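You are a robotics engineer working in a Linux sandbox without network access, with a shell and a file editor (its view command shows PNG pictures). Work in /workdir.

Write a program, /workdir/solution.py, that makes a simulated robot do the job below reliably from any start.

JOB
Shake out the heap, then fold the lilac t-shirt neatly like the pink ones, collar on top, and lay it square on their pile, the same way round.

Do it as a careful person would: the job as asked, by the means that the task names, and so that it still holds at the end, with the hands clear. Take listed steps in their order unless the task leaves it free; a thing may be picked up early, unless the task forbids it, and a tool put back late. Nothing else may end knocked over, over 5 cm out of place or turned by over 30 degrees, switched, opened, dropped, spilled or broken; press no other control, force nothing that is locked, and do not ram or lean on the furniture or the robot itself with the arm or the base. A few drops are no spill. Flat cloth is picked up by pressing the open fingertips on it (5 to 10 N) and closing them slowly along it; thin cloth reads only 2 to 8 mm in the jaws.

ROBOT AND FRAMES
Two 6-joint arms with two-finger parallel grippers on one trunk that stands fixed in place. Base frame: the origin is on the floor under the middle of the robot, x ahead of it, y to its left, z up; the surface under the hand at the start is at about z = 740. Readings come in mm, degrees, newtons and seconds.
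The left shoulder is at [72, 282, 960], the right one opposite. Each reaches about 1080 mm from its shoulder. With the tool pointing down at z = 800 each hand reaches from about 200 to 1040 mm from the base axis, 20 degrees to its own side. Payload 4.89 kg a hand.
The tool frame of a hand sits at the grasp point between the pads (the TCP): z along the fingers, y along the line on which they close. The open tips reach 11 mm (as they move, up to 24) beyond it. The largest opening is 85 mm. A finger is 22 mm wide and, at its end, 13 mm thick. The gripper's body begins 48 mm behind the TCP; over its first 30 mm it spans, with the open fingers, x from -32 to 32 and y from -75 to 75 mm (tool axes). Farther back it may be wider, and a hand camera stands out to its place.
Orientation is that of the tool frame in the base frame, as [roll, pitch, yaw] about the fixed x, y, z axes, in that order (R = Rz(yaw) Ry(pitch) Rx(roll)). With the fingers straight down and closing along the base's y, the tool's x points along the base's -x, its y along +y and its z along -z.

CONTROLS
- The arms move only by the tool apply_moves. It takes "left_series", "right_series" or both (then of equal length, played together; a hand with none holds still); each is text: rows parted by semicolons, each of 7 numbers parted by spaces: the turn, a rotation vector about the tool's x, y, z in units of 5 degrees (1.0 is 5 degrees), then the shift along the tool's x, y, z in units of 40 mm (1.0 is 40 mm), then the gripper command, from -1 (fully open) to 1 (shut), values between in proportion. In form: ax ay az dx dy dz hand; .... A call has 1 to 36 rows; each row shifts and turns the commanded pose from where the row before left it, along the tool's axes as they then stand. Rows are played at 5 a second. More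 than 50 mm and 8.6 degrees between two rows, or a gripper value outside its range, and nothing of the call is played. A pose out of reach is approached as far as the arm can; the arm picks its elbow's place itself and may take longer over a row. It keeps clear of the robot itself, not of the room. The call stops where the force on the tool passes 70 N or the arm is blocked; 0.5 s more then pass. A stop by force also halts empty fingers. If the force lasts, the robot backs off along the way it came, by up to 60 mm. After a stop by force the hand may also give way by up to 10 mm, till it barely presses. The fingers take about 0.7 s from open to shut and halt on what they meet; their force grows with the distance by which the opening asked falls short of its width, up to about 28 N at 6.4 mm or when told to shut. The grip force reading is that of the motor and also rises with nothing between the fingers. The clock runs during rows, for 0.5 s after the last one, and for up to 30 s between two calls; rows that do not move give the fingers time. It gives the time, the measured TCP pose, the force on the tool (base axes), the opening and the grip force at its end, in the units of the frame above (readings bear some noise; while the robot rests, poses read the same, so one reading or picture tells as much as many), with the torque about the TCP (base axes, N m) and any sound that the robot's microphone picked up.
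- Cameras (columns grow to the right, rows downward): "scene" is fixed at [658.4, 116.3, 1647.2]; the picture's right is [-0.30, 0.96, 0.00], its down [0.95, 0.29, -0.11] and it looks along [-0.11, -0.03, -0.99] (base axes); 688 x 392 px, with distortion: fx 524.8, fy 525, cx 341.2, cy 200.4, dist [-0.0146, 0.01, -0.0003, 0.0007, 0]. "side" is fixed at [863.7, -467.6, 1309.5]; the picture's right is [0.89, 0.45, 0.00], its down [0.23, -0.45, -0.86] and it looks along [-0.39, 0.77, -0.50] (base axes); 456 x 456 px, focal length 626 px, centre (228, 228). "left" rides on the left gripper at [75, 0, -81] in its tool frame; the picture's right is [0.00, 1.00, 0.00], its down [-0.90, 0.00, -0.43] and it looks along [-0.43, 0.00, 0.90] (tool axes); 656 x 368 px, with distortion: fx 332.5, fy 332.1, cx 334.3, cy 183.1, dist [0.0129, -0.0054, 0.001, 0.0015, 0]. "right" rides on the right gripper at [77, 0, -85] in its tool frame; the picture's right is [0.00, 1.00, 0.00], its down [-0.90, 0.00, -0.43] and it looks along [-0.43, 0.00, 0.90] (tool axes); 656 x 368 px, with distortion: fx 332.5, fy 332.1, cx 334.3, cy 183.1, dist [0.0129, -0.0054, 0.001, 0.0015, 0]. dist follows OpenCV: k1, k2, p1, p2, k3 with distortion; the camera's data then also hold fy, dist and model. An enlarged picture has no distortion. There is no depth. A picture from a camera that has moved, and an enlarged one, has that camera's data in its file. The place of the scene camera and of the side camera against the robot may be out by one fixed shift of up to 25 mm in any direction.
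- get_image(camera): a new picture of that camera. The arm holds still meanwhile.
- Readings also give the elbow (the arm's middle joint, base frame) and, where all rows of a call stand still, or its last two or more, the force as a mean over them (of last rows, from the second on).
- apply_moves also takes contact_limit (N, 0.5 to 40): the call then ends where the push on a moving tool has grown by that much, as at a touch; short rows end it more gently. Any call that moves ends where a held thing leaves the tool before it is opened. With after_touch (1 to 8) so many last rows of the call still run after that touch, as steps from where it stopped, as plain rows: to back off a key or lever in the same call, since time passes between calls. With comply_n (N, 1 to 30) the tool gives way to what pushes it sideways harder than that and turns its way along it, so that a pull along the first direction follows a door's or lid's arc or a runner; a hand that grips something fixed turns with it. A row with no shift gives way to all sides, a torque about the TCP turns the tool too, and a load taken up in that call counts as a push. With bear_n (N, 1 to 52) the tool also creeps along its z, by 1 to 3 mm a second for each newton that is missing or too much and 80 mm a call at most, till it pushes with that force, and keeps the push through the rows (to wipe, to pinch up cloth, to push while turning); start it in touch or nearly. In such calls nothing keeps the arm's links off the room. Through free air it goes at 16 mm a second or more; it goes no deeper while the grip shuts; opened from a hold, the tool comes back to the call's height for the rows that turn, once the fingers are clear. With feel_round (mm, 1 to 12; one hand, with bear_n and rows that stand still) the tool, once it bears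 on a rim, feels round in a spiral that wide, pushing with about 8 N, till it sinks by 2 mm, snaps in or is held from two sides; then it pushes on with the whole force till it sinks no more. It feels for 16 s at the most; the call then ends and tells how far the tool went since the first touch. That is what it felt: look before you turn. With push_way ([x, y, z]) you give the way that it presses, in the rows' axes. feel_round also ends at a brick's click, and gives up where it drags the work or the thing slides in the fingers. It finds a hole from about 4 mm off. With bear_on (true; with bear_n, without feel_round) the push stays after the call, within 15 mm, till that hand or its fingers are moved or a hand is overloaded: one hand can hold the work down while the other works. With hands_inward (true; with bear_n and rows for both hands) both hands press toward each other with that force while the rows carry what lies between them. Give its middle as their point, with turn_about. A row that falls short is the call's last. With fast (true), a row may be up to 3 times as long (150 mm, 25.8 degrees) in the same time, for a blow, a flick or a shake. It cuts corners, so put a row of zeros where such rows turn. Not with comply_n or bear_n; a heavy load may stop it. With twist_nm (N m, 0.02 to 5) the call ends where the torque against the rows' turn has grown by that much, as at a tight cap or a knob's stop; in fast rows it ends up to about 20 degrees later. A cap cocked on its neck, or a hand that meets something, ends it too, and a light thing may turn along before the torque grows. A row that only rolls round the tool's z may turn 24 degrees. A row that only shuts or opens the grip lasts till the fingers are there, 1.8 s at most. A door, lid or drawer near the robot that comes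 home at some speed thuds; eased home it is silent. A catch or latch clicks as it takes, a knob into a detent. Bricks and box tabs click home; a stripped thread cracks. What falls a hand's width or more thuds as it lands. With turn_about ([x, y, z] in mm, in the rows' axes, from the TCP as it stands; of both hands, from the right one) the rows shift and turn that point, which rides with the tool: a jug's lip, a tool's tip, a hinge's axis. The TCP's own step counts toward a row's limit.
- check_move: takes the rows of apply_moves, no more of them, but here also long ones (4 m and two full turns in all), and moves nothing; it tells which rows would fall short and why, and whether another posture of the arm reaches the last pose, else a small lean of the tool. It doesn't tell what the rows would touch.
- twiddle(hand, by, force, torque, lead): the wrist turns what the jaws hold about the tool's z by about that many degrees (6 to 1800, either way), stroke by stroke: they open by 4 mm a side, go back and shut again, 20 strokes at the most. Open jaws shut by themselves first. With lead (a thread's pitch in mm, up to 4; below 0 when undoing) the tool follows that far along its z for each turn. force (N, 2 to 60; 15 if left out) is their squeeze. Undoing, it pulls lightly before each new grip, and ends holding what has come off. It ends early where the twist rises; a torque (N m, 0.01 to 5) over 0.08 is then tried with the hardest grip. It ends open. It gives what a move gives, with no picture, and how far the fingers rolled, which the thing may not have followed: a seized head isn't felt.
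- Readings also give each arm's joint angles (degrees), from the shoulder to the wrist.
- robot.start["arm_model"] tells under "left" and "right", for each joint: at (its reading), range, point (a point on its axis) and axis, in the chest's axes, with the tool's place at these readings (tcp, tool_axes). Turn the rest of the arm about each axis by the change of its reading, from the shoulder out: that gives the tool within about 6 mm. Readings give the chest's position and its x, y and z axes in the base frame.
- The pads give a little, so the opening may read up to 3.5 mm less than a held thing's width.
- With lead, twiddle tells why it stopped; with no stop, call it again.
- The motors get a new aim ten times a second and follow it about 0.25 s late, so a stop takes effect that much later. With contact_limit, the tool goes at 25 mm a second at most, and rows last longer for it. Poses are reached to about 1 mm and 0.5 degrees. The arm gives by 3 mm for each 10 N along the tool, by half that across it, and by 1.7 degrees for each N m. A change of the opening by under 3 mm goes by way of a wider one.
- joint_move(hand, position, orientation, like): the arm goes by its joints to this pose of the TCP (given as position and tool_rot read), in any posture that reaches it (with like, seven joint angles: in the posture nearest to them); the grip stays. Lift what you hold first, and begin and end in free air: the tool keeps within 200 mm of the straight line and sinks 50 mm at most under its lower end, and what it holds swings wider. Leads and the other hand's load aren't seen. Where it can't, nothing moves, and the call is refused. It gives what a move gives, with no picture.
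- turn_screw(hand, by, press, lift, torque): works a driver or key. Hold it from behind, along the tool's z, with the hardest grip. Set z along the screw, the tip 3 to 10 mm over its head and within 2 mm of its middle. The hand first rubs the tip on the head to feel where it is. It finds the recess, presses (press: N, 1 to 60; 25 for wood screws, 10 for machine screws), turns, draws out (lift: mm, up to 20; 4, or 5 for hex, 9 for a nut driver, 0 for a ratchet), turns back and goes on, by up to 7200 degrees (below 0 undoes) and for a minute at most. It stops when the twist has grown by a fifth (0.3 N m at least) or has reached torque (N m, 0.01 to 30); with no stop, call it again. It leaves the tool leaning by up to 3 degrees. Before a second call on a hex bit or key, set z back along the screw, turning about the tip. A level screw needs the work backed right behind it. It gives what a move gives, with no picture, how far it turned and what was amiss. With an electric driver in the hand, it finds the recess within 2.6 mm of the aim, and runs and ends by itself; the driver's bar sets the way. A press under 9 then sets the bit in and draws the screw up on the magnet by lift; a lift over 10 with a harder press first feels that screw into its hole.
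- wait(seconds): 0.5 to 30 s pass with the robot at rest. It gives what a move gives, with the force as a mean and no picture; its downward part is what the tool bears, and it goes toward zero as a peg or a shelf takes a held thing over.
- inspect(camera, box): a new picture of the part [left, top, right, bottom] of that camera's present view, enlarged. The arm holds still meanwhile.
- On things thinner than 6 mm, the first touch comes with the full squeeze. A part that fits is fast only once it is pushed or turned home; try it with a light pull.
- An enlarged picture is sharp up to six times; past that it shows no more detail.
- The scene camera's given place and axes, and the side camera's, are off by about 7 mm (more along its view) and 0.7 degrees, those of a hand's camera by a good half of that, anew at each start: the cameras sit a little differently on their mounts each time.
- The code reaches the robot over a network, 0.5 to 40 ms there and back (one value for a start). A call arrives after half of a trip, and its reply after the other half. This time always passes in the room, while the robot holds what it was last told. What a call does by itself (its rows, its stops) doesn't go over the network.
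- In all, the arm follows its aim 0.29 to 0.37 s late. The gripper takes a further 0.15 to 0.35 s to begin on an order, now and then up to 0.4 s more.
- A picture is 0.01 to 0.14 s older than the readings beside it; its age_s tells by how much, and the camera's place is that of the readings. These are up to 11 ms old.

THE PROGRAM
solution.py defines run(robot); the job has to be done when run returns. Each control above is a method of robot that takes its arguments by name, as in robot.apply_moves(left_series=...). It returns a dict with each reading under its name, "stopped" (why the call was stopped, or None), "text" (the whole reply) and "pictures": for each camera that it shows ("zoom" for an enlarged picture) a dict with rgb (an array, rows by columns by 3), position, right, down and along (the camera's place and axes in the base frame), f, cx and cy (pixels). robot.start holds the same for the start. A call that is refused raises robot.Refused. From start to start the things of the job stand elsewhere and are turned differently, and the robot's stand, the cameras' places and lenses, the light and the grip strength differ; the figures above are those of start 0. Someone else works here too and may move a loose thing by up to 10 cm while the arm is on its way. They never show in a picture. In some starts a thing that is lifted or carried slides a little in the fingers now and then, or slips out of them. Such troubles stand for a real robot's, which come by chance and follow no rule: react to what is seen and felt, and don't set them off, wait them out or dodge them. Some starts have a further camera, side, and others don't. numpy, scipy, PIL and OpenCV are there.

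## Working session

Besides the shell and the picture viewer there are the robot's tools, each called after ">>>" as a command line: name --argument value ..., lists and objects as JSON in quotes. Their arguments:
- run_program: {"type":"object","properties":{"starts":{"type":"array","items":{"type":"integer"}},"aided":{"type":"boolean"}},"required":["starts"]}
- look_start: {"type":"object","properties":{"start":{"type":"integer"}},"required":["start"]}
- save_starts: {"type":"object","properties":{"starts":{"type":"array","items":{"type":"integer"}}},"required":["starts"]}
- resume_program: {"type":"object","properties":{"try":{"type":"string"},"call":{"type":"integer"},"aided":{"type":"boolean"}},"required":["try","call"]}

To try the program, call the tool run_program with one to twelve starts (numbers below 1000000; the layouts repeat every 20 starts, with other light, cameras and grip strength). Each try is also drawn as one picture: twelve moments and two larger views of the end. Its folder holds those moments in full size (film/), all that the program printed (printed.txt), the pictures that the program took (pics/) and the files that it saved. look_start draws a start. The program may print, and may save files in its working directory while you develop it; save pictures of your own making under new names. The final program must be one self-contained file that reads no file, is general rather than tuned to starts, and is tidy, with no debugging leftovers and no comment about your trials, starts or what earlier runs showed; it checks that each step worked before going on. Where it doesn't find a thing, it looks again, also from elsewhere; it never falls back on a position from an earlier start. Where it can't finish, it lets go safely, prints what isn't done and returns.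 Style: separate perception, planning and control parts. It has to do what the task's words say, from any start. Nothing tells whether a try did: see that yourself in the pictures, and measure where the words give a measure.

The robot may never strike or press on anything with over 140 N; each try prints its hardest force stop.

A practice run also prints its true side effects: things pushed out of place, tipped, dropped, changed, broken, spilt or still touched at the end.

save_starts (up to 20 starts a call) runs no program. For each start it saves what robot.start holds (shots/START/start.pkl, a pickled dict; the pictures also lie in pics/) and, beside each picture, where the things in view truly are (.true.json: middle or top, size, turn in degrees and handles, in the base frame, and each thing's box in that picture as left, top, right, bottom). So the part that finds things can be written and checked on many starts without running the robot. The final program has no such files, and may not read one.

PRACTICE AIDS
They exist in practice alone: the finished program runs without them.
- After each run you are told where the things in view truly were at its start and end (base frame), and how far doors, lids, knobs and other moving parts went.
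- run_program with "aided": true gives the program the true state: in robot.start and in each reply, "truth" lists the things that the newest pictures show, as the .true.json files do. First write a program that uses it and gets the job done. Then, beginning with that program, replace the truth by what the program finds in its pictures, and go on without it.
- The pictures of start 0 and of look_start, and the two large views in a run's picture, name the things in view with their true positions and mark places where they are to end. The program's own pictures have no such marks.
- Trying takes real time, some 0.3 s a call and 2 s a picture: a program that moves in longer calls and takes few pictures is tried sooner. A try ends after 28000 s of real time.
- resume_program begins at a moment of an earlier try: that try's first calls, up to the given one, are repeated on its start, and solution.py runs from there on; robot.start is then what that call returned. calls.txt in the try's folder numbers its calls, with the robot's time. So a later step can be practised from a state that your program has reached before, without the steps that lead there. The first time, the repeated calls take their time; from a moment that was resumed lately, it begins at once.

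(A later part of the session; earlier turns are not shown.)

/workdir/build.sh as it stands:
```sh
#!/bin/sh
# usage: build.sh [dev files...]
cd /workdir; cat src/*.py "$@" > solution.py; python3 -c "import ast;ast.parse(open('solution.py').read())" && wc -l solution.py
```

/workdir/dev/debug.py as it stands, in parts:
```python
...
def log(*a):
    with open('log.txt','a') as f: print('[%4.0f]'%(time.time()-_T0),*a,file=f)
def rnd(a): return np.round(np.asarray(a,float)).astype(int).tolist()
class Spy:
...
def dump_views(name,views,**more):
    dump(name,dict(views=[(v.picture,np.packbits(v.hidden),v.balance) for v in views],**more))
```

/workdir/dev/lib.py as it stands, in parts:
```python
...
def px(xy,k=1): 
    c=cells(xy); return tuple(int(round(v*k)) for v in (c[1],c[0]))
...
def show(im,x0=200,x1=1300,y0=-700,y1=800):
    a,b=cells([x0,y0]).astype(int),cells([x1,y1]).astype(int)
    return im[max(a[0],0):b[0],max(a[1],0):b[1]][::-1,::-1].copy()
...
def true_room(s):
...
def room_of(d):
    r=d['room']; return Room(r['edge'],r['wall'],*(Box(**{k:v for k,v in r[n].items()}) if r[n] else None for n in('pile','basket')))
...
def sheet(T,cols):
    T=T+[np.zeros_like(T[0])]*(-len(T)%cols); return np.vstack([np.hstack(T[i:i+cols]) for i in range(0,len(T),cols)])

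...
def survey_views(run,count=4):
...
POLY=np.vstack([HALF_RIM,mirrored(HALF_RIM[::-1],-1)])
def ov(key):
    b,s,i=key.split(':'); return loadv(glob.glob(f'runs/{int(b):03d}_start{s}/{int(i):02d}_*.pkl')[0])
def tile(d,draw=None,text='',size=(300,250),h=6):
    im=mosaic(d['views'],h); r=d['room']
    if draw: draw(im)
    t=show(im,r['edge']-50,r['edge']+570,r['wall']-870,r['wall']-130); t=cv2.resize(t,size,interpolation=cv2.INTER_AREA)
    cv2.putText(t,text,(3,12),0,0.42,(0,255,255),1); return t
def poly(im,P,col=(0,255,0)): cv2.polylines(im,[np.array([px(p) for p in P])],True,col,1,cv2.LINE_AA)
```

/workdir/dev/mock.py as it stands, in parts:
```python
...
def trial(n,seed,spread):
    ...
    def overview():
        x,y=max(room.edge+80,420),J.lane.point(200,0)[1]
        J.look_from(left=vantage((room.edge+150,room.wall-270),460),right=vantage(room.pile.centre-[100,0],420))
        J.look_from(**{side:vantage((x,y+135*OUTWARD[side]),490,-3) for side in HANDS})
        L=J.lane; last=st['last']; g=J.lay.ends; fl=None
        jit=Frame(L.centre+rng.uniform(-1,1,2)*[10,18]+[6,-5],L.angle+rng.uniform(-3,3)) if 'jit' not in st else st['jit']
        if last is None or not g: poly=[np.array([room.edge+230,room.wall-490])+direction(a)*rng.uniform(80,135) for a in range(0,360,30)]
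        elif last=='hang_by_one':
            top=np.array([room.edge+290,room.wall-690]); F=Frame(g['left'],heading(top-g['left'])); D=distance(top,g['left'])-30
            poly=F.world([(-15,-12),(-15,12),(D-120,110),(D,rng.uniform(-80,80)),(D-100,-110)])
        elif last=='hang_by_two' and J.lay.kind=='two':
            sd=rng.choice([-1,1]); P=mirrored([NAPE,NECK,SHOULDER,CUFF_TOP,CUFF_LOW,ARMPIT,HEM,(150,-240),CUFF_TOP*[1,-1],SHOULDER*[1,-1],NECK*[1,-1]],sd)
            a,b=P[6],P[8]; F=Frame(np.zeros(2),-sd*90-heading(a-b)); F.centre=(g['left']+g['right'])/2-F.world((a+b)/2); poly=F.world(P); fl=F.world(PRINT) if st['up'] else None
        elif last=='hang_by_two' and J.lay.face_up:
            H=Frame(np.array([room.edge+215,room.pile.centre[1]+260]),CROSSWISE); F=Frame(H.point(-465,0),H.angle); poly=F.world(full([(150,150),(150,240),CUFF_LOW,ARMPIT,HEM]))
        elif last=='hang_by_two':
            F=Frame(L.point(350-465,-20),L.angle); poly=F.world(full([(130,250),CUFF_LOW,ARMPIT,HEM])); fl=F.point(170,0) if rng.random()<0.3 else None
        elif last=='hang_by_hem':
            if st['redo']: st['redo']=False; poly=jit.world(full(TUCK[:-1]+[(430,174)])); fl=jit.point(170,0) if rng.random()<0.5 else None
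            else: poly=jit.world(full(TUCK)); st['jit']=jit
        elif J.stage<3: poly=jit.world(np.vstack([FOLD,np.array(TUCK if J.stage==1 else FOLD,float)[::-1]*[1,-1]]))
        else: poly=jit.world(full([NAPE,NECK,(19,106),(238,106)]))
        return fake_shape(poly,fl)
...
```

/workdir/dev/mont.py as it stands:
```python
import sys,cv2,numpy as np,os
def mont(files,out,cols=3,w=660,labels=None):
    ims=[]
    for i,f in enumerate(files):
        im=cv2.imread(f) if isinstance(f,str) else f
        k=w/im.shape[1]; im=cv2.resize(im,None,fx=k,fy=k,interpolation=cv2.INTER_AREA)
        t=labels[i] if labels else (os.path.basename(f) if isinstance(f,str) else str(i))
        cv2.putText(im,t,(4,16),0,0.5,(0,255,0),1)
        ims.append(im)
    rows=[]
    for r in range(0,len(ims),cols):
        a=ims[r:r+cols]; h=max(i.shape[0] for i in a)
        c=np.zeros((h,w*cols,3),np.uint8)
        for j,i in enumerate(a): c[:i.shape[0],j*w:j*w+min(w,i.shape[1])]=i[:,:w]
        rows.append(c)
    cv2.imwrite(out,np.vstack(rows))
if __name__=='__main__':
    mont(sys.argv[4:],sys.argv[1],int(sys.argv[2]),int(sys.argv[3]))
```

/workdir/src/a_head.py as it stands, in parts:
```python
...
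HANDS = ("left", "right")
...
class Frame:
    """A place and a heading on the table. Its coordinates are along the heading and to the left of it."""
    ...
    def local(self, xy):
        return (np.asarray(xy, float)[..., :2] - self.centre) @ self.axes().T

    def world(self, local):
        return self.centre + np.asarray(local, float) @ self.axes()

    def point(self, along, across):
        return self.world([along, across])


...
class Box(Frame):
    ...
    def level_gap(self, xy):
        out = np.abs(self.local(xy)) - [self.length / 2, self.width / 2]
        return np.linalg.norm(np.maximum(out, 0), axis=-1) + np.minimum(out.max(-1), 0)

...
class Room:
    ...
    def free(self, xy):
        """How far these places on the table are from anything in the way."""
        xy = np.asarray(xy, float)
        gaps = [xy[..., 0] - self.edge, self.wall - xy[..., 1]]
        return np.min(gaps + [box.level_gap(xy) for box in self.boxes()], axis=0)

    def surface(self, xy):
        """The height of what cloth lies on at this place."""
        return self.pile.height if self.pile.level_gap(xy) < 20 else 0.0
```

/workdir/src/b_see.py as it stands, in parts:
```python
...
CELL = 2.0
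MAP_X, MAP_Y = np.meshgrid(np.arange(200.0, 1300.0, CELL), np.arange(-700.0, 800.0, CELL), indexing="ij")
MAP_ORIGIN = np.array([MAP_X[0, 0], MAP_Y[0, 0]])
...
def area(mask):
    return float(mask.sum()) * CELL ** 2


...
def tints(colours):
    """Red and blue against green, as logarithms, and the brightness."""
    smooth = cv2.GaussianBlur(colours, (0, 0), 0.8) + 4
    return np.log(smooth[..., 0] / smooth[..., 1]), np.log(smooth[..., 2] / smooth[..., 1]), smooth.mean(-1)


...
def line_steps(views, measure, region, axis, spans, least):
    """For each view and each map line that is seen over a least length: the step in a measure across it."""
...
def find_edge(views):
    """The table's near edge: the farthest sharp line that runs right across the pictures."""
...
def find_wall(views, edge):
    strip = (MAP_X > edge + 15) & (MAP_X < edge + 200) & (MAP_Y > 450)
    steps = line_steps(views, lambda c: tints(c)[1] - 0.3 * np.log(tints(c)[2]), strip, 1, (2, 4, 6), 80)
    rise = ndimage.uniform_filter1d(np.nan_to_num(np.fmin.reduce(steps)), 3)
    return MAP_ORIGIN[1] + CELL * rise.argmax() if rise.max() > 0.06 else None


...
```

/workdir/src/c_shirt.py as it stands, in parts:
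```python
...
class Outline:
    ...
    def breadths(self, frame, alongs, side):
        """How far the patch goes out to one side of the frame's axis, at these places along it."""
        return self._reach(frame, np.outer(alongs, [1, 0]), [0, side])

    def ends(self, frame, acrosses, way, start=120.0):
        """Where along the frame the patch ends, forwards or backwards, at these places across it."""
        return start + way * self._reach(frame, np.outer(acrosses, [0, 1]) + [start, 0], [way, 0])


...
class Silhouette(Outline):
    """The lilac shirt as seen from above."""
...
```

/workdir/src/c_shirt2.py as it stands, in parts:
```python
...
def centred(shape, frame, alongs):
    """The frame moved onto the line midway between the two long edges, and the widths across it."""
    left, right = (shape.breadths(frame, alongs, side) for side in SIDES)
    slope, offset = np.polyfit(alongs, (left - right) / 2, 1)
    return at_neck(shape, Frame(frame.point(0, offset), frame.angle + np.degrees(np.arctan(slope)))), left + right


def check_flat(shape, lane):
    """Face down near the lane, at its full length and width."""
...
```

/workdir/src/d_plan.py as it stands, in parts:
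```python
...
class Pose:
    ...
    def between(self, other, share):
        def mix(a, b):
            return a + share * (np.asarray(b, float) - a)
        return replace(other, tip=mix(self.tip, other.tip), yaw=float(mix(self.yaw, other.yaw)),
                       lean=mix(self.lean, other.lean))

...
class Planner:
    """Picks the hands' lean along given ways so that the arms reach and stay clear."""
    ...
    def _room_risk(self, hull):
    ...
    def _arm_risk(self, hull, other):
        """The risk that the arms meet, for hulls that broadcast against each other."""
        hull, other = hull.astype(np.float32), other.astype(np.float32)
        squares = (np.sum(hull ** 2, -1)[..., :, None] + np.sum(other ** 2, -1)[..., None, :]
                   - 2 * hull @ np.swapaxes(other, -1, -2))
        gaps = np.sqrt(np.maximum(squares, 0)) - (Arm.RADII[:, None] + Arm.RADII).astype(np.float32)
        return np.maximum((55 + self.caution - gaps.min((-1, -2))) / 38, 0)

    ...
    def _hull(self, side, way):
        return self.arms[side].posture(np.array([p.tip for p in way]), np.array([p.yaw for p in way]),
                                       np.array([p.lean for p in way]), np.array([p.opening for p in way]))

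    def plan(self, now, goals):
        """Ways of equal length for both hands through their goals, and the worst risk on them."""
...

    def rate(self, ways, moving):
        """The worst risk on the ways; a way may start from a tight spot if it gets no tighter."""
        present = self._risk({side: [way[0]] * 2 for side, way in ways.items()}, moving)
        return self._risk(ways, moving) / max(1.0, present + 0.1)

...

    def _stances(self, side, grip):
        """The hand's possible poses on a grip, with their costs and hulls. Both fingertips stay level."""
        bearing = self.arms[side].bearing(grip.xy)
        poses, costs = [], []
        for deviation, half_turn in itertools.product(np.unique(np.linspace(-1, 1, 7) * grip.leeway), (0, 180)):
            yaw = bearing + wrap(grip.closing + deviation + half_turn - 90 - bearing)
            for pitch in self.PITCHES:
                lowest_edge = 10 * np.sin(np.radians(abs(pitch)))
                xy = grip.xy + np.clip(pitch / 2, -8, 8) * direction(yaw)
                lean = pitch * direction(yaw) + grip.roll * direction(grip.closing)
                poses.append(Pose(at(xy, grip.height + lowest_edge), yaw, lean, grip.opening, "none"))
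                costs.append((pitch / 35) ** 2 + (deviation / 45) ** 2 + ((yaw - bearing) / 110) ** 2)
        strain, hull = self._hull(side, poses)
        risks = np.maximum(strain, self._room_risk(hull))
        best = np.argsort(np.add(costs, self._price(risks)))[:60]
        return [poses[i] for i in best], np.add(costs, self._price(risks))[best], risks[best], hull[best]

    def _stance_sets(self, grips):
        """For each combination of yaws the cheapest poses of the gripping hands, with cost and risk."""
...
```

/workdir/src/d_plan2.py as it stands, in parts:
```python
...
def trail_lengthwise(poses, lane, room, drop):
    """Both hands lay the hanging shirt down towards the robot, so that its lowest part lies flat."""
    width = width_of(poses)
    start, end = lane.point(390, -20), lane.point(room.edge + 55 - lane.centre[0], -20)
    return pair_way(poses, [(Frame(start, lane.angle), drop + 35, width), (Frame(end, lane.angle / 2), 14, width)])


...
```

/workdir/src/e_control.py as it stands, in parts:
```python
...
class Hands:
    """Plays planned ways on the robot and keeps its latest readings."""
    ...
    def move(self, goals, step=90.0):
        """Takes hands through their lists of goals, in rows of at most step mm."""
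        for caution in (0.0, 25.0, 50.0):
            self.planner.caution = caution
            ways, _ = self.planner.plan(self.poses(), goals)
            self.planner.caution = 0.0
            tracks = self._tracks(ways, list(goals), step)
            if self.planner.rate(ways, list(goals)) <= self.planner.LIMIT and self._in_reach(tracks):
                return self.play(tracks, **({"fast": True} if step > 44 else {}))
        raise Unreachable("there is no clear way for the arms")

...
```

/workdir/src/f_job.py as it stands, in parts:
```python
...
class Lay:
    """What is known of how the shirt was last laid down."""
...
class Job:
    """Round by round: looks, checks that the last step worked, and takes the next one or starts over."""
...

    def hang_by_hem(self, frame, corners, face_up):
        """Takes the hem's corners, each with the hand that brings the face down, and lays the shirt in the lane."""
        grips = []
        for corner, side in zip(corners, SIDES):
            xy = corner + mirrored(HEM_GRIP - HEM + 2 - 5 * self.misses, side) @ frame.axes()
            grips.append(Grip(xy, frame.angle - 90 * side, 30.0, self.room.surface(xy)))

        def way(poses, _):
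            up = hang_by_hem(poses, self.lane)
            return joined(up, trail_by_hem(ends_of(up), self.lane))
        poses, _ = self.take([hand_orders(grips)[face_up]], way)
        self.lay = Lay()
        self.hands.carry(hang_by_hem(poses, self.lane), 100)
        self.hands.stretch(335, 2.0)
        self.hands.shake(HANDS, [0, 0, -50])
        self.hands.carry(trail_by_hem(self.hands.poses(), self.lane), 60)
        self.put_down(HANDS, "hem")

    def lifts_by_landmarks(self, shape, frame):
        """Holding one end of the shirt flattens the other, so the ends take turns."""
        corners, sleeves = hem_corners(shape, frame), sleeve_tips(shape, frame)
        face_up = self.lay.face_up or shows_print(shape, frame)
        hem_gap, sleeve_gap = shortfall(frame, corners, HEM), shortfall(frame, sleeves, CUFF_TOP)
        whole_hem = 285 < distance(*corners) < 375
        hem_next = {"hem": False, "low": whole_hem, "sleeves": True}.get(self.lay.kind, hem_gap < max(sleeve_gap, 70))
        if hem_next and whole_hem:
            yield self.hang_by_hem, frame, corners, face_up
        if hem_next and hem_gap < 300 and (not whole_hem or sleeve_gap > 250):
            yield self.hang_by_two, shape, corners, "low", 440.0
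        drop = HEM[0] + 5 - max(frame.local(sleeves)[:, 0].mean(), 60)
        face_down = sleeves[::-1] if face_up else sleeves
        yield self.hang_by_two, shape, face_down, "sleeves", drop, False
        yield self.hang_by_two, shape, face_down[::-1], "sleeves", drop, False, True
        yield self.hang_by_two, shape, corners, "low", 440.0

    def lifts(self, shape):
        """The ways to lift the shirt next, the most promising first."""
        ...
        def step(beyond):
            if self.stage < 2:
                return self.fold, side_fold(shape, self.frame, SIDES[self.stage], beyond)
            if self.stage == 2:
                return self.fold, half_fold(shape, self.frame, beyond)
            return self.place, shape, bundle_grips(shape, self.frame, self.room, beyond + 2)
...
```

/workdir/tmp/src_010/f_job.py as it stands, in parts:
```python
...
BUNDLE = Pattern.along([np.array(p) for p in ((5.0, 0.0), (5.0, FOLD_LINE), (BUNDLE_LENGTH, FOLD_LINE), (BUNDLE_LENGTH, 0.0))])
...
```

```bash
cd /workdir && cat > dev/decide.py <<'E'
exec(open('dev/lib.py').read())
def decide(k):
    d=ov(k); J=Job.__new__(Job); J.room=room_of(d); J.lane=Frame(**d['lane']); J.misses=J.two_handed=0; J.lay=Lay(**d['lay']) if d.get('lay') else Lay('two')
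    s=Silhouette(d['views'],6); flat=check_flat(s,J.lane); step,*det=next(J.lifts(s)); name=step.__name__[8:]; pts=[det[1]] if name=='one' else det[1]
    def draw(im):
        if flat: poly(im,flat.world(POLY))
        else:
            for p,c in zip(pts,((255,255,0),(0,0,255))): cv2.circle(im,px(p),5,c,2)
    return tile(d,draw,k+' '+J.lay.kind+'>'+('FLAT' if flat else name+' '+(det[2] if name=='two' else 'up' if name=='hem' and det[2] else '')),(264,220))
keys=[]
for a in sys.argv[1:]:
    b,s,o=a.split(':'); keys+=[f'{b}:{s}:{i}' for i in o.split(',')]
cv2.imwrite('tmp/z.png',sheet([decide(k) for k in keys],7))
E
python3 dev/decide.py 10:1:4,5,6,7,8,9,10,11 10:2:4,5,6,7,8,9,10 10:5:3,4,5,7,8,9,11 10:14:4,5,6,7,8 10:17:4,5,7,9 10:3:4,5,6 10:4:8 10:7:6,10 10:9:5,9,10 10:11:4,9
```

```text
(no output)
```

View /workdir/tmp/z.png

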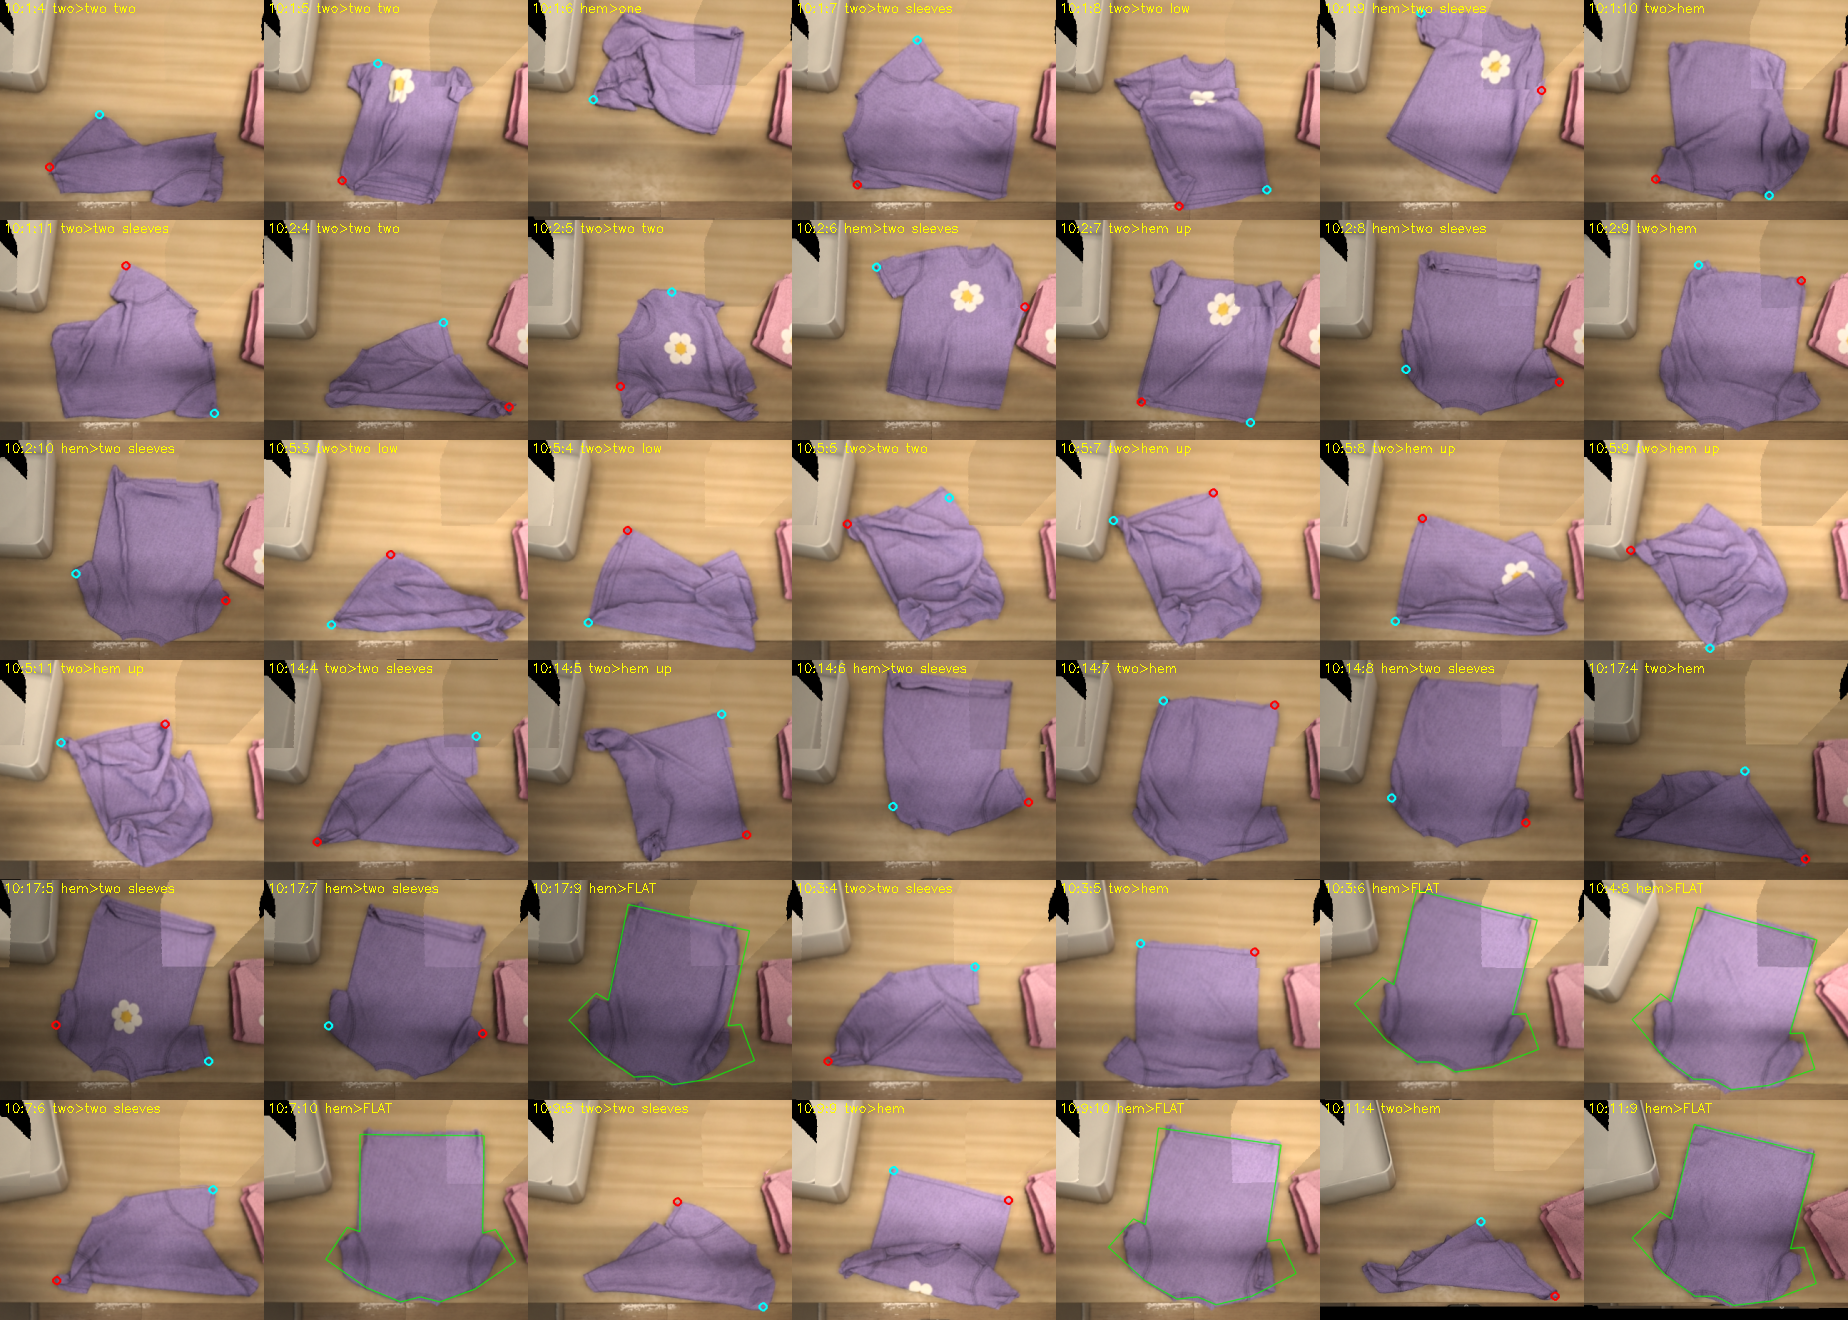

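```bash
cd /workdir && cat > tmp/t12.py <<'E'
import sys
src=open('dev/mock.py').read().split("if __name__")[0]; exec(src)
_cg=Planner.choose_grips
def cg(self,choices,idle,afterwards):
    try: return _cg(self,choices,idle,afterwards)
    except Unreachable:
        for grips in choices:
            for side,g in grips.items():
                poses,c,r,h=self._stances(side,g); i=r.argmin(); strain,_=self._hull(side,[poses[i]])
                sys.stderr.write(f'  {side} xy {np.round(g.xy)} risk {r.min():.2f} strain {strain[0]:.2f} pile {self.room.pile.level_gap(g.xy):.0f} basket {self.room.basket.level_gap(g.xy):.0f}')
            sets=sorted(self._stance_sets(grips),key=lambda e:e[0]); ok=[e for e in sets if e[1]<=1][:8]
            sys.stderr.write(' | pair %.2f later %s\n'%(min(e[1] for e in sets),[round(self.plan({**idle,**e[2]},afterwards(e[2],e[3]))[1],2) for e in ok]))
        raise
Planner.choose_grips=cg
_mv=Hands.move
def mv(self,goals,step=90.):
    try: return _mv(self,goals,step)
    except Unreachable:
        ways,r=self.planner.plan(self.poses(),goals); P=self.planner
        fine={side:[a.between(b,sh) for a,b in zip(w,w[1:]) for sh in (.5,1.)] for side,w in ways.items()}; po={s:P._hull(s,fine[s]) for s in HANDS}
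        sys.stderr.write(f'  MOVE {r:.2f} arm {np.round(P._arm_risk(po["left"][1],po["right"][1]),1)} strain {[np.round(po[s][0].max(),1) for s in HANDS]} room {[np.round(P._room_risk(po[s][1]).max(),1) for s in HANDS]}\n'); raise
Hands.move=mv
for n in map(int,sys.argv[2:]): trial(n,n+100*int(sys.argv[1]),True)
E
export OMP_NUM_THREADS=1; (python3 tmp/t12.py 1 3 17 > tmp/o1 2>&1 & python3 tmp/t12.py 1 16 10 > tmp/o2 2>&1; wait); cat tmp/o1 tmp/o2 | cut -c1-260
```

```text
  left xy [668. -99.] risk 1.77 strain 0.00 pile 26 basket 435  right xy [765. 210.] risk 0.00 strain 0.00 pile 349 basket 131 | pair 1.77 later []
  left xy [668. -99.] risk 1.77 strain 0.00 pile 26 basket 435  right xy [765. 210.] risk 0.00 strain 0.00 pile 349 basket 131 | pair 1.77 later []
  left xy [765. 210.] risk 0.00 strain 0.00 pile 349 basket 131  right xy [668. -99.] risk 1.77 strain 0.00 pile 26 basket 435 | pair 1.77 later []
  left xy [668. -99.] risk 1.77 strain 0.00 pile 26 basket 435  right xy [765. 210.] risk 0.00 strain 0.00 pile 349 basket 131 | pair 1.77 later []
  left xy [765. 210.] risk 0.00 strain 0.00 pile 349 basket 131  right xy [668. -99.] risk 1.77 strain 0.00 pile 26 basket 435 | pair 1.77 later []
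  left xy [765. 210.] risk 0.00 strain 0.00 pile 349 basket 131  right xy [668. -99.] risk 1.77 strain 0.00 pile 26 basket 435 | pair 1.77 later []
  left xy [765. 210.] risk 0.00 strain 0.00 pile 349 basket 131  right xy [668. -99.] risk 1.77 strain 0.00 pile 26 basket 435 | pair 1.77 later []
3 e350 lane 40,180,-18 t=285 cpu 51 one one two:two two:sleeves FAIL-hang_by_hem0@179 two:sleeves FAIL-hang_by_hem0@179 two:sleeves FAIL-hang_by_hem0@179 two:sleeves FAIL-hang_by_hem0@179 two:sleeves FAIL-hang_by_hem0@179 two:sleeves FAIL-hang_by_hem0@179 two:
  left xy [ 688. -141.] risk 0.77 strain 0.77 pile 42 basket 435  right xy [785. 168.] risk 0.00 strain 0.00 pile 352 basket 120 | pair 1.20 later []
  MOVE 1.04 arm [1.  0.  0.2 0.2 0.  0.  0.3 0.4 0.7 0.  0.  0.  0.  0. ] strain [np.float64(0.0), np.float64(0.2)] room [np.float64(0.0), np.float64(0.0)]
  left xy [ 688. -141.] risk 0.77 strain 0.77 pile 42 basket 435  right xy [785. 168.] risk 0.00 strain 0.00 pile 352 basket 120 | pair 1.20 later []
  MOVE 1.04 arm [1.  0.  0.2 0.2 0.  0.  0.3 0.4 0.7 0.  0.  0.  0.  0. ] strain [np.float64(0.0), np.float64(0.2)] room [np.float64(0.0), np.float64(0.0)]
17 e399 lane 10,137,-18 t=273 cpu 45 one one two:two two:sleeves hem two:sleeves FAIL-hang_by_hem0@179 FAIL-hang_by_two0@163(held) one one two:two two:sleeves FAIL-hang_by_hem0@179 FAIL-hang_by_two0@163(held) one one {'Trying again: there is no clear way for t
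  left xy [808. 216.] risk 0.00 strain 0.00 pile 340 basket 65  right xy [ 739. -101.] risk 1.73 strain 0.00 pile 28 basket 381 | pair 1.73 later []
  left xy [808. 216.] risk 0.00 strain 0.00 pile 340 basket 65  right xy [ 739. -101.] risk 1.73 strain 0.00 pile 28 basket 381 | pair 1.73 later []
  left xy [808. 216.] risk 0.00 strain 0.00 pile 340 basket 65  right xy [ 739. -101.] risk 1.73 strain 0.00 pile 28 basket 381 | pair 1.73 later []
  left xy [ 739. -101.] risk 1.73 strain 1.24 pile 28 basket 381  right xy [808. 216.] risk 0.44 strain 0.00 pile 340 basket 65 | pair 1.73 later []
  MOVE 1.13 arm [0.4 0.  0.  0.  0.  0.  0.2 0.8 0.8 0.  0.  0.  0.  0. ] strain [np.float64(0.1), np.float64(1.1)] room [np.float64(0.0), np.float64(0.0)]
  left xy [ 739. -101.] risk 1.73 strain 1.24 pile 28 basket 381  right xy [808. 216.] risk 0.44 strain 0.00 pile 340 basket 65 | pair 1.73 later []
  MOVE 1.13 arm [0.4 0.  0.  0.  0.  0.  0.2 0.8 0.8 0.  0.  0.  0.  0. ] strain [np.float64(0.1), np.float64(1.1)] room [np.float64(0.0), np.float64(0.0)]
16 e447 lane -10,153,-12 t=262 cpu 47 one one two:two two:sleeves FAIL-hang_by_hem0@179 two:sleeves FAIL-hang_by_hem0@179 two:sleeves FAIL-hang_by_hem0@179 two:sleeves FAIL-hang_by_hem0@179 FAIL-hang_by_two0@163(held) one one two:two two:sleeves FAIL-hang_by_h
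  MOVE 2.89 arm [2.4 0.2 0.2 0.1 3.5 0.  0.4 0.  0.  0.  0.  0.  0.  0. ] strain [np.float64(0.0), np.float64(0.7)] room [np.float64(0.0), np.float64(1.4)]
  MOVE 1.20 arm [0.  0.  0.4 0.  0.3 0.  0.  0.  0.  0.2 0.5 1.2] strain [np.float64(0.0), np.float64(0.2)] room [np.float64(0.0), np.float64(0.0)]
  left xy [558. 335.] risk 0.00 strain 0.00 pile 540 basket 211  right xy [871. -56.] risk 0.00 strain 0.00 pile 86 basket 365 | pair 0.00 later [1.97, 1.97, 1.94, 1.95, 1.97, 1.94, 1.95, 1.94]
  left xy [837. 205.] risk 0.00 strain 0.00 pile 349 basket 102  right xy [ 809. -120.] risk 1.07 strain 0.00 pile 38 basket 423 | pair 1.07 later []
  left xy [837. 205.] risk 0.00 strain 0.00 pile 349 basket 102  right xy [ 809. -120.] risk 1.07 strain 0.00 pile 38 basket 423 | pair 1.07 later []
  left xy [837. 205.] risk 0.00 strain 0.00 pile 349 basket 102  right xy [ 809. -120.] risk 1.07 strain 0.00 pile 38 basket 423 | pair 1.07 later []
  left xy [ 809. -120.] risk 1.32 strain 1.15 pile 38 basket 423  right xy [837. 205.] risk 0.00 strain 0.00 pile 349 basket 102 | pair 1.32 later []
  left xy [ 477. -166.] risk 0.00 strain 0.00 pile 158 basket 553  right xy [519. 307.] risk 0.00 strain 0.00 pile 522 basket 251 | pair 0.21 later [3.02, 2.96, 2.98, 3.01, 3.32, 3.32, 2.98, 1.65]
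  left xy [519. 307.] risk 0.00 strain 0.00 pile 522 basket 251  right xy [ 477. -166.] risk 0.00 strain 0.00 pile 158 basket 553 | pair 0.00 later [1.96, 1.96, 1.92, 1.96, 1.92, 1.96, 1.96, 1.96]
  left xy [ 809. -120.] risk 1.32 strain 1.15 pile 38 basket 423  right xy [837. 205.] risk 0.00 strain 0.00 pile 349 basket 102 | pair 1.32 later []
  left xy [ 477. -166.] risk 0.00 strain 0.00 pile 158 basket 553  right xy [519. 307.] risk 0.00 strain 0.00 pile 522 basket 251 | pair 0.21 later [3.02, 2.96, 2.98, 3.01, 3.32, 3.32, 2.98, 1.65]
  left xy [519. 307.] risk 0.00 strain 0.00 pile 522 basket 251  right xy [ 477. -166.] risk 0.00 strain 0.00 pile 158 basket 553 | pair 0.00 later [1.96, 1.96, 1.92, 1.96, 1.92, 1.96, 1.96, 1.96]
  left xy [837. 205.] risk 0.00 strain 0.00 pile 349 basket 102  right xy [ 809. -120.] risk 1.07 strain 0.00 pile 38 basket 423 | pair 1.07 later []
10 e497 lane -20,93,-5 t=280 cpu 63 one one two:two FAIL-hang_by_two0@163(held) one one two:two FAIL-hang_by_two0@161 FAIL-hang_by_two0@161 two:low FAIL-hang_by_hem0@179 two:sleeves FAIL-hang_by_hem0@179 two:sleeves FAIL-hang_by_hem0@179 two:sleeves FAIL-hang_
```

```bash
cd /workdir && python3 - <<'E'
p='/workdir/src/d_plan.py'; s=open(p).read()
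a=s.index("    def rate(self"); b=s.index("    def _stances(")
s=s[:a]+'''    def rate(self, ways, moving, tolerance=1.0):
        """The worst risk on the ways; a way may start from a tight spot if it gets no tighter.

        The tolerance eases only the limits that the robot also guards: its reach and its own arms.
        """
        present = self._risk({side: [way[0]] * 2 for side, way in ways.items()}, moving, tolerance)
        return self._risk(ways, moving, tolerance) / max(1.0, present + 0.1)

    def _risk(self, ways, moving, tolerance):
        fine = {side: [a.between(b, share) for a, b in zip(way, way[1:]) for share in (0.5, 1.0)]
                for side, way in ways.items()}
        postures = {side: self._hull(side, fine[side]) for side in HANDS}
        risks = [self._arm_risk(postures["left"][1], postures["right"][1]) / tolerance]
        for side in moving:
            risks += [postures[side][0] / tolerance, self._room_risk(postures[side][1])]
        return float(np.max(risks))

'''+s[b:]
open(p,'w').write(s)
p='/workdir/src/e_control.py'; s=open(p).read()
s=s.replace('''        for caution in (0.0, 25.0, 50.0):
            self.planner.caution = caution
            ways, _ = self.planner.plan(self.poses(), goals)
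''','''        for caution, order in itertools.product((0.0, 25.0, 50.0), itertools.permutations(goals)):
            self.planner.caution = caution
            ways, _ = self.planner.plan(self.poses(), {side: goals[side] for side in order})
''').replace("self.planner.rate(ways, list(goals)) <=","self.planner.rate(ways, list(goals), 1.25) <=")
open(p,'w').write(s)
p='/workdir/src/d_plan2.py'; s=open(p).read()
s=s.replace('''    start, end = lane.point(390, -20), lane.point(room.edge + 55 - lane.centre[0], -20)
''','''    across = max(range(-40, 61, 5), key=lambda offset: room.free(lane.world(
        [[along, offset + out] for along in (300, 370) for out in (200, -174)])).min() - 0.05 * abs(offset))
    start, end = lane.point(390, across), lane.point(room.edge + 55 - lane.centre[0], across)
''')
open(p,'w').write(s)
p='/workdir/src/f_job.py'; s=open(p).read()
s=s.replace("def hang_by_hem(self, frame, corners, face_up):","def hang_by_hem(self, frame, corners, face_up, leeway):").replace("frame.angle - 90 * side, 30.0, self.room.surface(xy))","frame.angle - 90 * side, leeway, self.room.surface(xy))")
s=s.replace('''            yield self.hang_by_hem, frame, corners, face_up
''','''            yield self.hang_by_hem, frame, corners, face_up, 30.0
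            yield self.hang_by_hem, frame, corners, face_up, 90.0
''')
open(p,'w').write(s)
p='/workdir/dev/mock.py'; s=open(p).read()
s=s.replace("F=Frame(L.point(350-465,-20),L.angle)","F=Frame(L.point(350-465,L.local((g['left']+g['right'])/2)[1]+rng.uniform(-15,15)),L.angle)").replace("fl=F.point(170,0) if rng.random()<0.3 else None","fl=F.point(170,0) if rng.random()<0.15 else None")
open(p,'w').write(s)
E
export OMP_NUM_THREADS=1; (python3 tmp/t12.py 1 3 17 0 11 > tmp/o1 2>&1 & python3 tmp/t12.py 1 16 10 8 15 > tmp/o2 2>&1; wait); cat tmp/o1 tmp/o2 | cut -c1-260
```

```text
3 e350 lane 40,180,-18 t=223 cpu 30 one one two:two two:sleeves hem two:sleeves hem fold fold fold place place 
  left xy [ 696. -111.] risk 0.00 strain 0.00 pile 72 basket 404  right xy [795. 198.] risk 0.00 strain 0.00 pile 383 basket 90 | pair 0.69 later [1.99, 1.64, 1.97, 1.53, 1.76, 9.33, 1.88, 1.72]
  left xy [ 696. -111.] risk 0.00 strain 0.00 pile 72 basket 404  right xy [795. 198.] risk 0.00 strain 0.00 pile 383 basket 90 | pair 0.43 later [3.18, 4.21, 4.24, 3.23, 3.83, 3.83, 3.04, 3.83]
17 e399 lane 10,137,-18 t=253 cpu 49 one one two:two two:sleeves FAIL-hang_by_hem0@179 FAIL-hang_by_hem0@179 two:sleeves hem two:sleeves hem fold fold fold place place 
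0 e501 lane -20,125,-15 t=177 cpu 21 one one two:two two:sleeves hem fold fold fold place place 
11 e293 lane 30,207,-12 t=223 cpu 30 one one two:two two:sleeves hem two:sleeves hem fold fold fold place place 
16 e447 lane -10,153,-12 t=175 cpu 24 one one two:two two:sleeves hem fold fold fold place place 
10 e497 lane -20,93,-5 t=181 cpu 23 one one two:two two:sleeves hem fold fold fold place place 
  left xy [821. -98.] risk 0.00 strain 0.00 pile 94 basket 452  right xy [835. 226.] risk 0.21 strain 0.21 pile 415 basket 128 | pair 0.90 later [1.68, 1.69, 1.65, 10.11, 1.7, 10.11, 9.18, 1.55]
  left xy [821. -98.] risk 0.00 strain 0.00 pile 94 basket 452  right xy [835. 226.] risk 0.09 strain 0.09 pile 415 basket 128 | pair 0.90 later [1.68, 1.69, 10.11, 10.11, 1.41, 7.49, 1.65, 7.49]
  left xy [ 492. -157.] risk 0.00 strain 0.00 pile 134 basket 573  right xy [513. 317.] risk 0.00 strain 0.00 pile 536 basket 240 | pair 0.21 later [3.0, 3.4, 3.4, 1.56, 1.66, 3.0, 1.6, 3.24]
8 e500 lane -20,94,-2 t=200 cpu 47 one one two:two two:sleeves FAIL-hang_by_hem0@179 FAIL-hang_by_hem0@179 FAIL-hang_by_two0@161 two:sleevesX hem fold fold fold place place 
15 e500 lane -20,96,-8 t=180 cpu 24 one one two:two two:sleeves hem fold fold fold place place 
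```

```bash
cd /workdir && cat > dev/wrap.py <<'E'

def _traced(cls,name,show=None):
    f=getattr(cls,name)
    def g(self,*a,**k):
        log('>>',name,*([show(*a,**k)] if show else []))
        try: return f(self,*a,**k)
        except Trouble as e:
            log('!!',name,type(e).__name__,e); raise
    g.__name__=name; setattr(cls,name,g)
for _m in ('survey','hang_by_one','fold','place','let_go'): _traced(Job,_m)
_traced(Job,'hang_by_two',lambda shape,tips,kind,*a:(kind,*a))
_traced(Job,'hang_by_hem',lambda f,c,*a:a)
_traced(Job,'start_over',lambda r:r)
_views=[]; _J=[]
_look=Hands.look
def look(self,side,*a,**k):
    v=_look(self,side,*a,**k); _views.append(v); return v
Hands.look=look
def _state(self):
    return dict(room={k:(getattr(v,'__dict__',v)) for k,v in self.room.__dict__.items()},lane=self.lane.__dict__,lay=self.lay.__dict__,stage=self.stage,frame=self.frame and self.frame.__dict__)
_sil=Silhouette.__init__
def sil(self,views,height):
    J=_J[0]; dump_views('ov',views,**_state(J)); _sil(self,views,height)
    log('stage',J.stage,'area %.0f flower %.0f'%(self.area,area(self.flower)),'pile',rnd(J.room.pile.centre),'%.1f'%J.room.pile.angle,rnd([J.room.pile.length,J.room.pile.width]),'lane',rnd(J.lane.centre))
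Silhouette.__init__=sil
def _checked(name,alongs):
    f=globals()[name]
    def g(shape,frame):
        out=f(shape,frame); F=out or (frame if name=='check_first_side' else centred(shape,frame,alongs)[0])
        log('CHECK',name,bool(out),'L',rnd(shape.breadths(F,alongs[::2],1)),'R',rnd(shape.breadths(F,alongs[::2],-1)),'ends',rnd(shape.ends(F,np.arange(-75,76,25),1)),'area',int(shape.area))
        return out or (F if LENIENT else None)
    globals()[name]=g
for _n,_a in (('check_first_side',STRIP),('check_second_side',STRIP),('check_bundle',BUNDLE)): _checked(_n,_a)
_settle=Job.settle
def settle(self):
    out=_settle(self); log('SETTLE',out,'aim',rnd(self.aim)); return out
Job.settle=settle
_pinch=Hands.pinch
def pinch(self,poses,*a,**k):
    log('PINCH',{s:(rnd(p.tip),round(p.yaw),rnd(p.lean),round(p.opening)) for s,p in poses.items()}); return _pinch(self,poses,*a,**k)
Hands.pinch=pinch
def snap(rb):
    rb.get_image(camera='side' if 'side' in rb.start['pictures'] else 'scene'); log('snap',rb.n)
_carry=Hands.carry
def carry(self,*a,**k):
    try: return _carry(self,*a,**k)
    finally:
        if _J[0].stage>0 or _J[0].frame: snap(self.robot)
Hands.carry=carry
_round=Job.take_round
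def take_round(self):
    if time.time()-_T0>BUDGET and self.stage==0 or LENIENT and (self.corrections>1 or _J[1:]): raise SystemError('budget')
    out=_round(self)
    return out
Job.take_round=take_round
_so=Job.start_over
def start_over(self,r):
    if LENIENT and self.stage==4: _J.append(1)
    _so(self,r)
Job.start_over=start_over
LENIENT=True; BUDGET=1900
def run(robot):
    rb=Spy(robot)
    try:
        J=Job(rb); _J.append(J); J.run(); log('DONE'); print('t=%.0f'%rb.clock)
    except Exception as e:
        log('END',traceback.format_exc()); print('ended t=%.0f'%rb.clock,type(e).__name__,e)
E
sed -i 's/strip, 1, (2, 4, 6), 80)/strip, 1, (2, 4, 6), 60)/' src/b_see.py
cat > tmp/t7.py <<'E'
exec(open('dev/lib.py').read())
for s in (0,6,3,1,2,4,5,7,9,11,14,17):
    V=survey_views(f'runs/010_start{s}',2); e=find_edge(V)
    strip = (MAP_X > e + 15) & (MAP_X < e + 200) & (MAP_Y > 450)
    st=line_steps(V, lambda c: tints(c)[1] - 0.3 * np.log(tints(c)[2]), strip, 1, (2, 4, 6), 60)
    r=ndimage.uniform_filter1d(np.nan_to_num(np.fmin.reduce(st)), 3); i=r.argmax(); r2=r.copy(); r2[max(i-12,0):i+12]=0
    print(s,e,find_wall(V,e),true_room(s).wall,'%.3f %.3f'%(r.max(),r2.max()),MAP_ORIGIN[1]+CELL*i)
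E
python3 tmp/t7.py; ./build.sh dev/debug.py dev/wrap.py
```

```text
0 499.0 None 583.0 0.008 0.002 644.0
6 449.0 586.0 585.0 0.075 0.053 586.0
3 347.0 634.0 621.0 0.155 0.028 634.0
1 399.0 680.0 681.0 0.152 0.030 680.0
2 395.0 580.0 583.0 0.120 0.033 580.0
4 451.0 636.0 641.0 0.116 0.029 636.0
5 395.0 586.0 599.0 0.145 0.043 586.0
7 449.0 686.0 686.0 0.136 0.028 686.0
9 347.0 682.0 685.0 0.152 0.033 682.0
11 297.0 692.0 693.0 0.175 0.037 692.0
14 353.0 694.0 694.0 0.154 0.031 694.0
17 397.0 578.0 581.0 0.150 0.034 578.0
1693 solution.py
```

```bash
cd /workdir; ls; wc -l src/*.py dev/*.py solution.py
```

```text
build.sh
dev
pics
runs
shots
solution.py
src
start0
tmp
   147 src/a_head.py
   208 src/b_see.py
   231 src/c_shirt.py
    67 src/c_shirt2.py
   249 src/d_plan.py
   206 src/d_plan2.py
   156 src/e_control.py
   331 src/f_job.py
    54 dev/base0.py
    31 dev/debug.py
    13 dev/decide.py
    15 dev/e1.py
    25 dev/e2.py
    95 dev/job0.py
    24 dev/kin0.py
   119 dev/lib.py
    11 dev/mkroom.py
    84 dev/mock.py
    18 dev/mont.py
    11 dev/rooms.py
     7 dev/seq.py
     7 dev/surv.py
    40 dev/vis0.py
    67 dev/wrap.py
     9 dev/x1.py
   121 dev/x2.py
    20 dev/x3.py
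    21 dev/x4.py
     6 dev/zoom.py
  1693 solution.py
  4086 total
```

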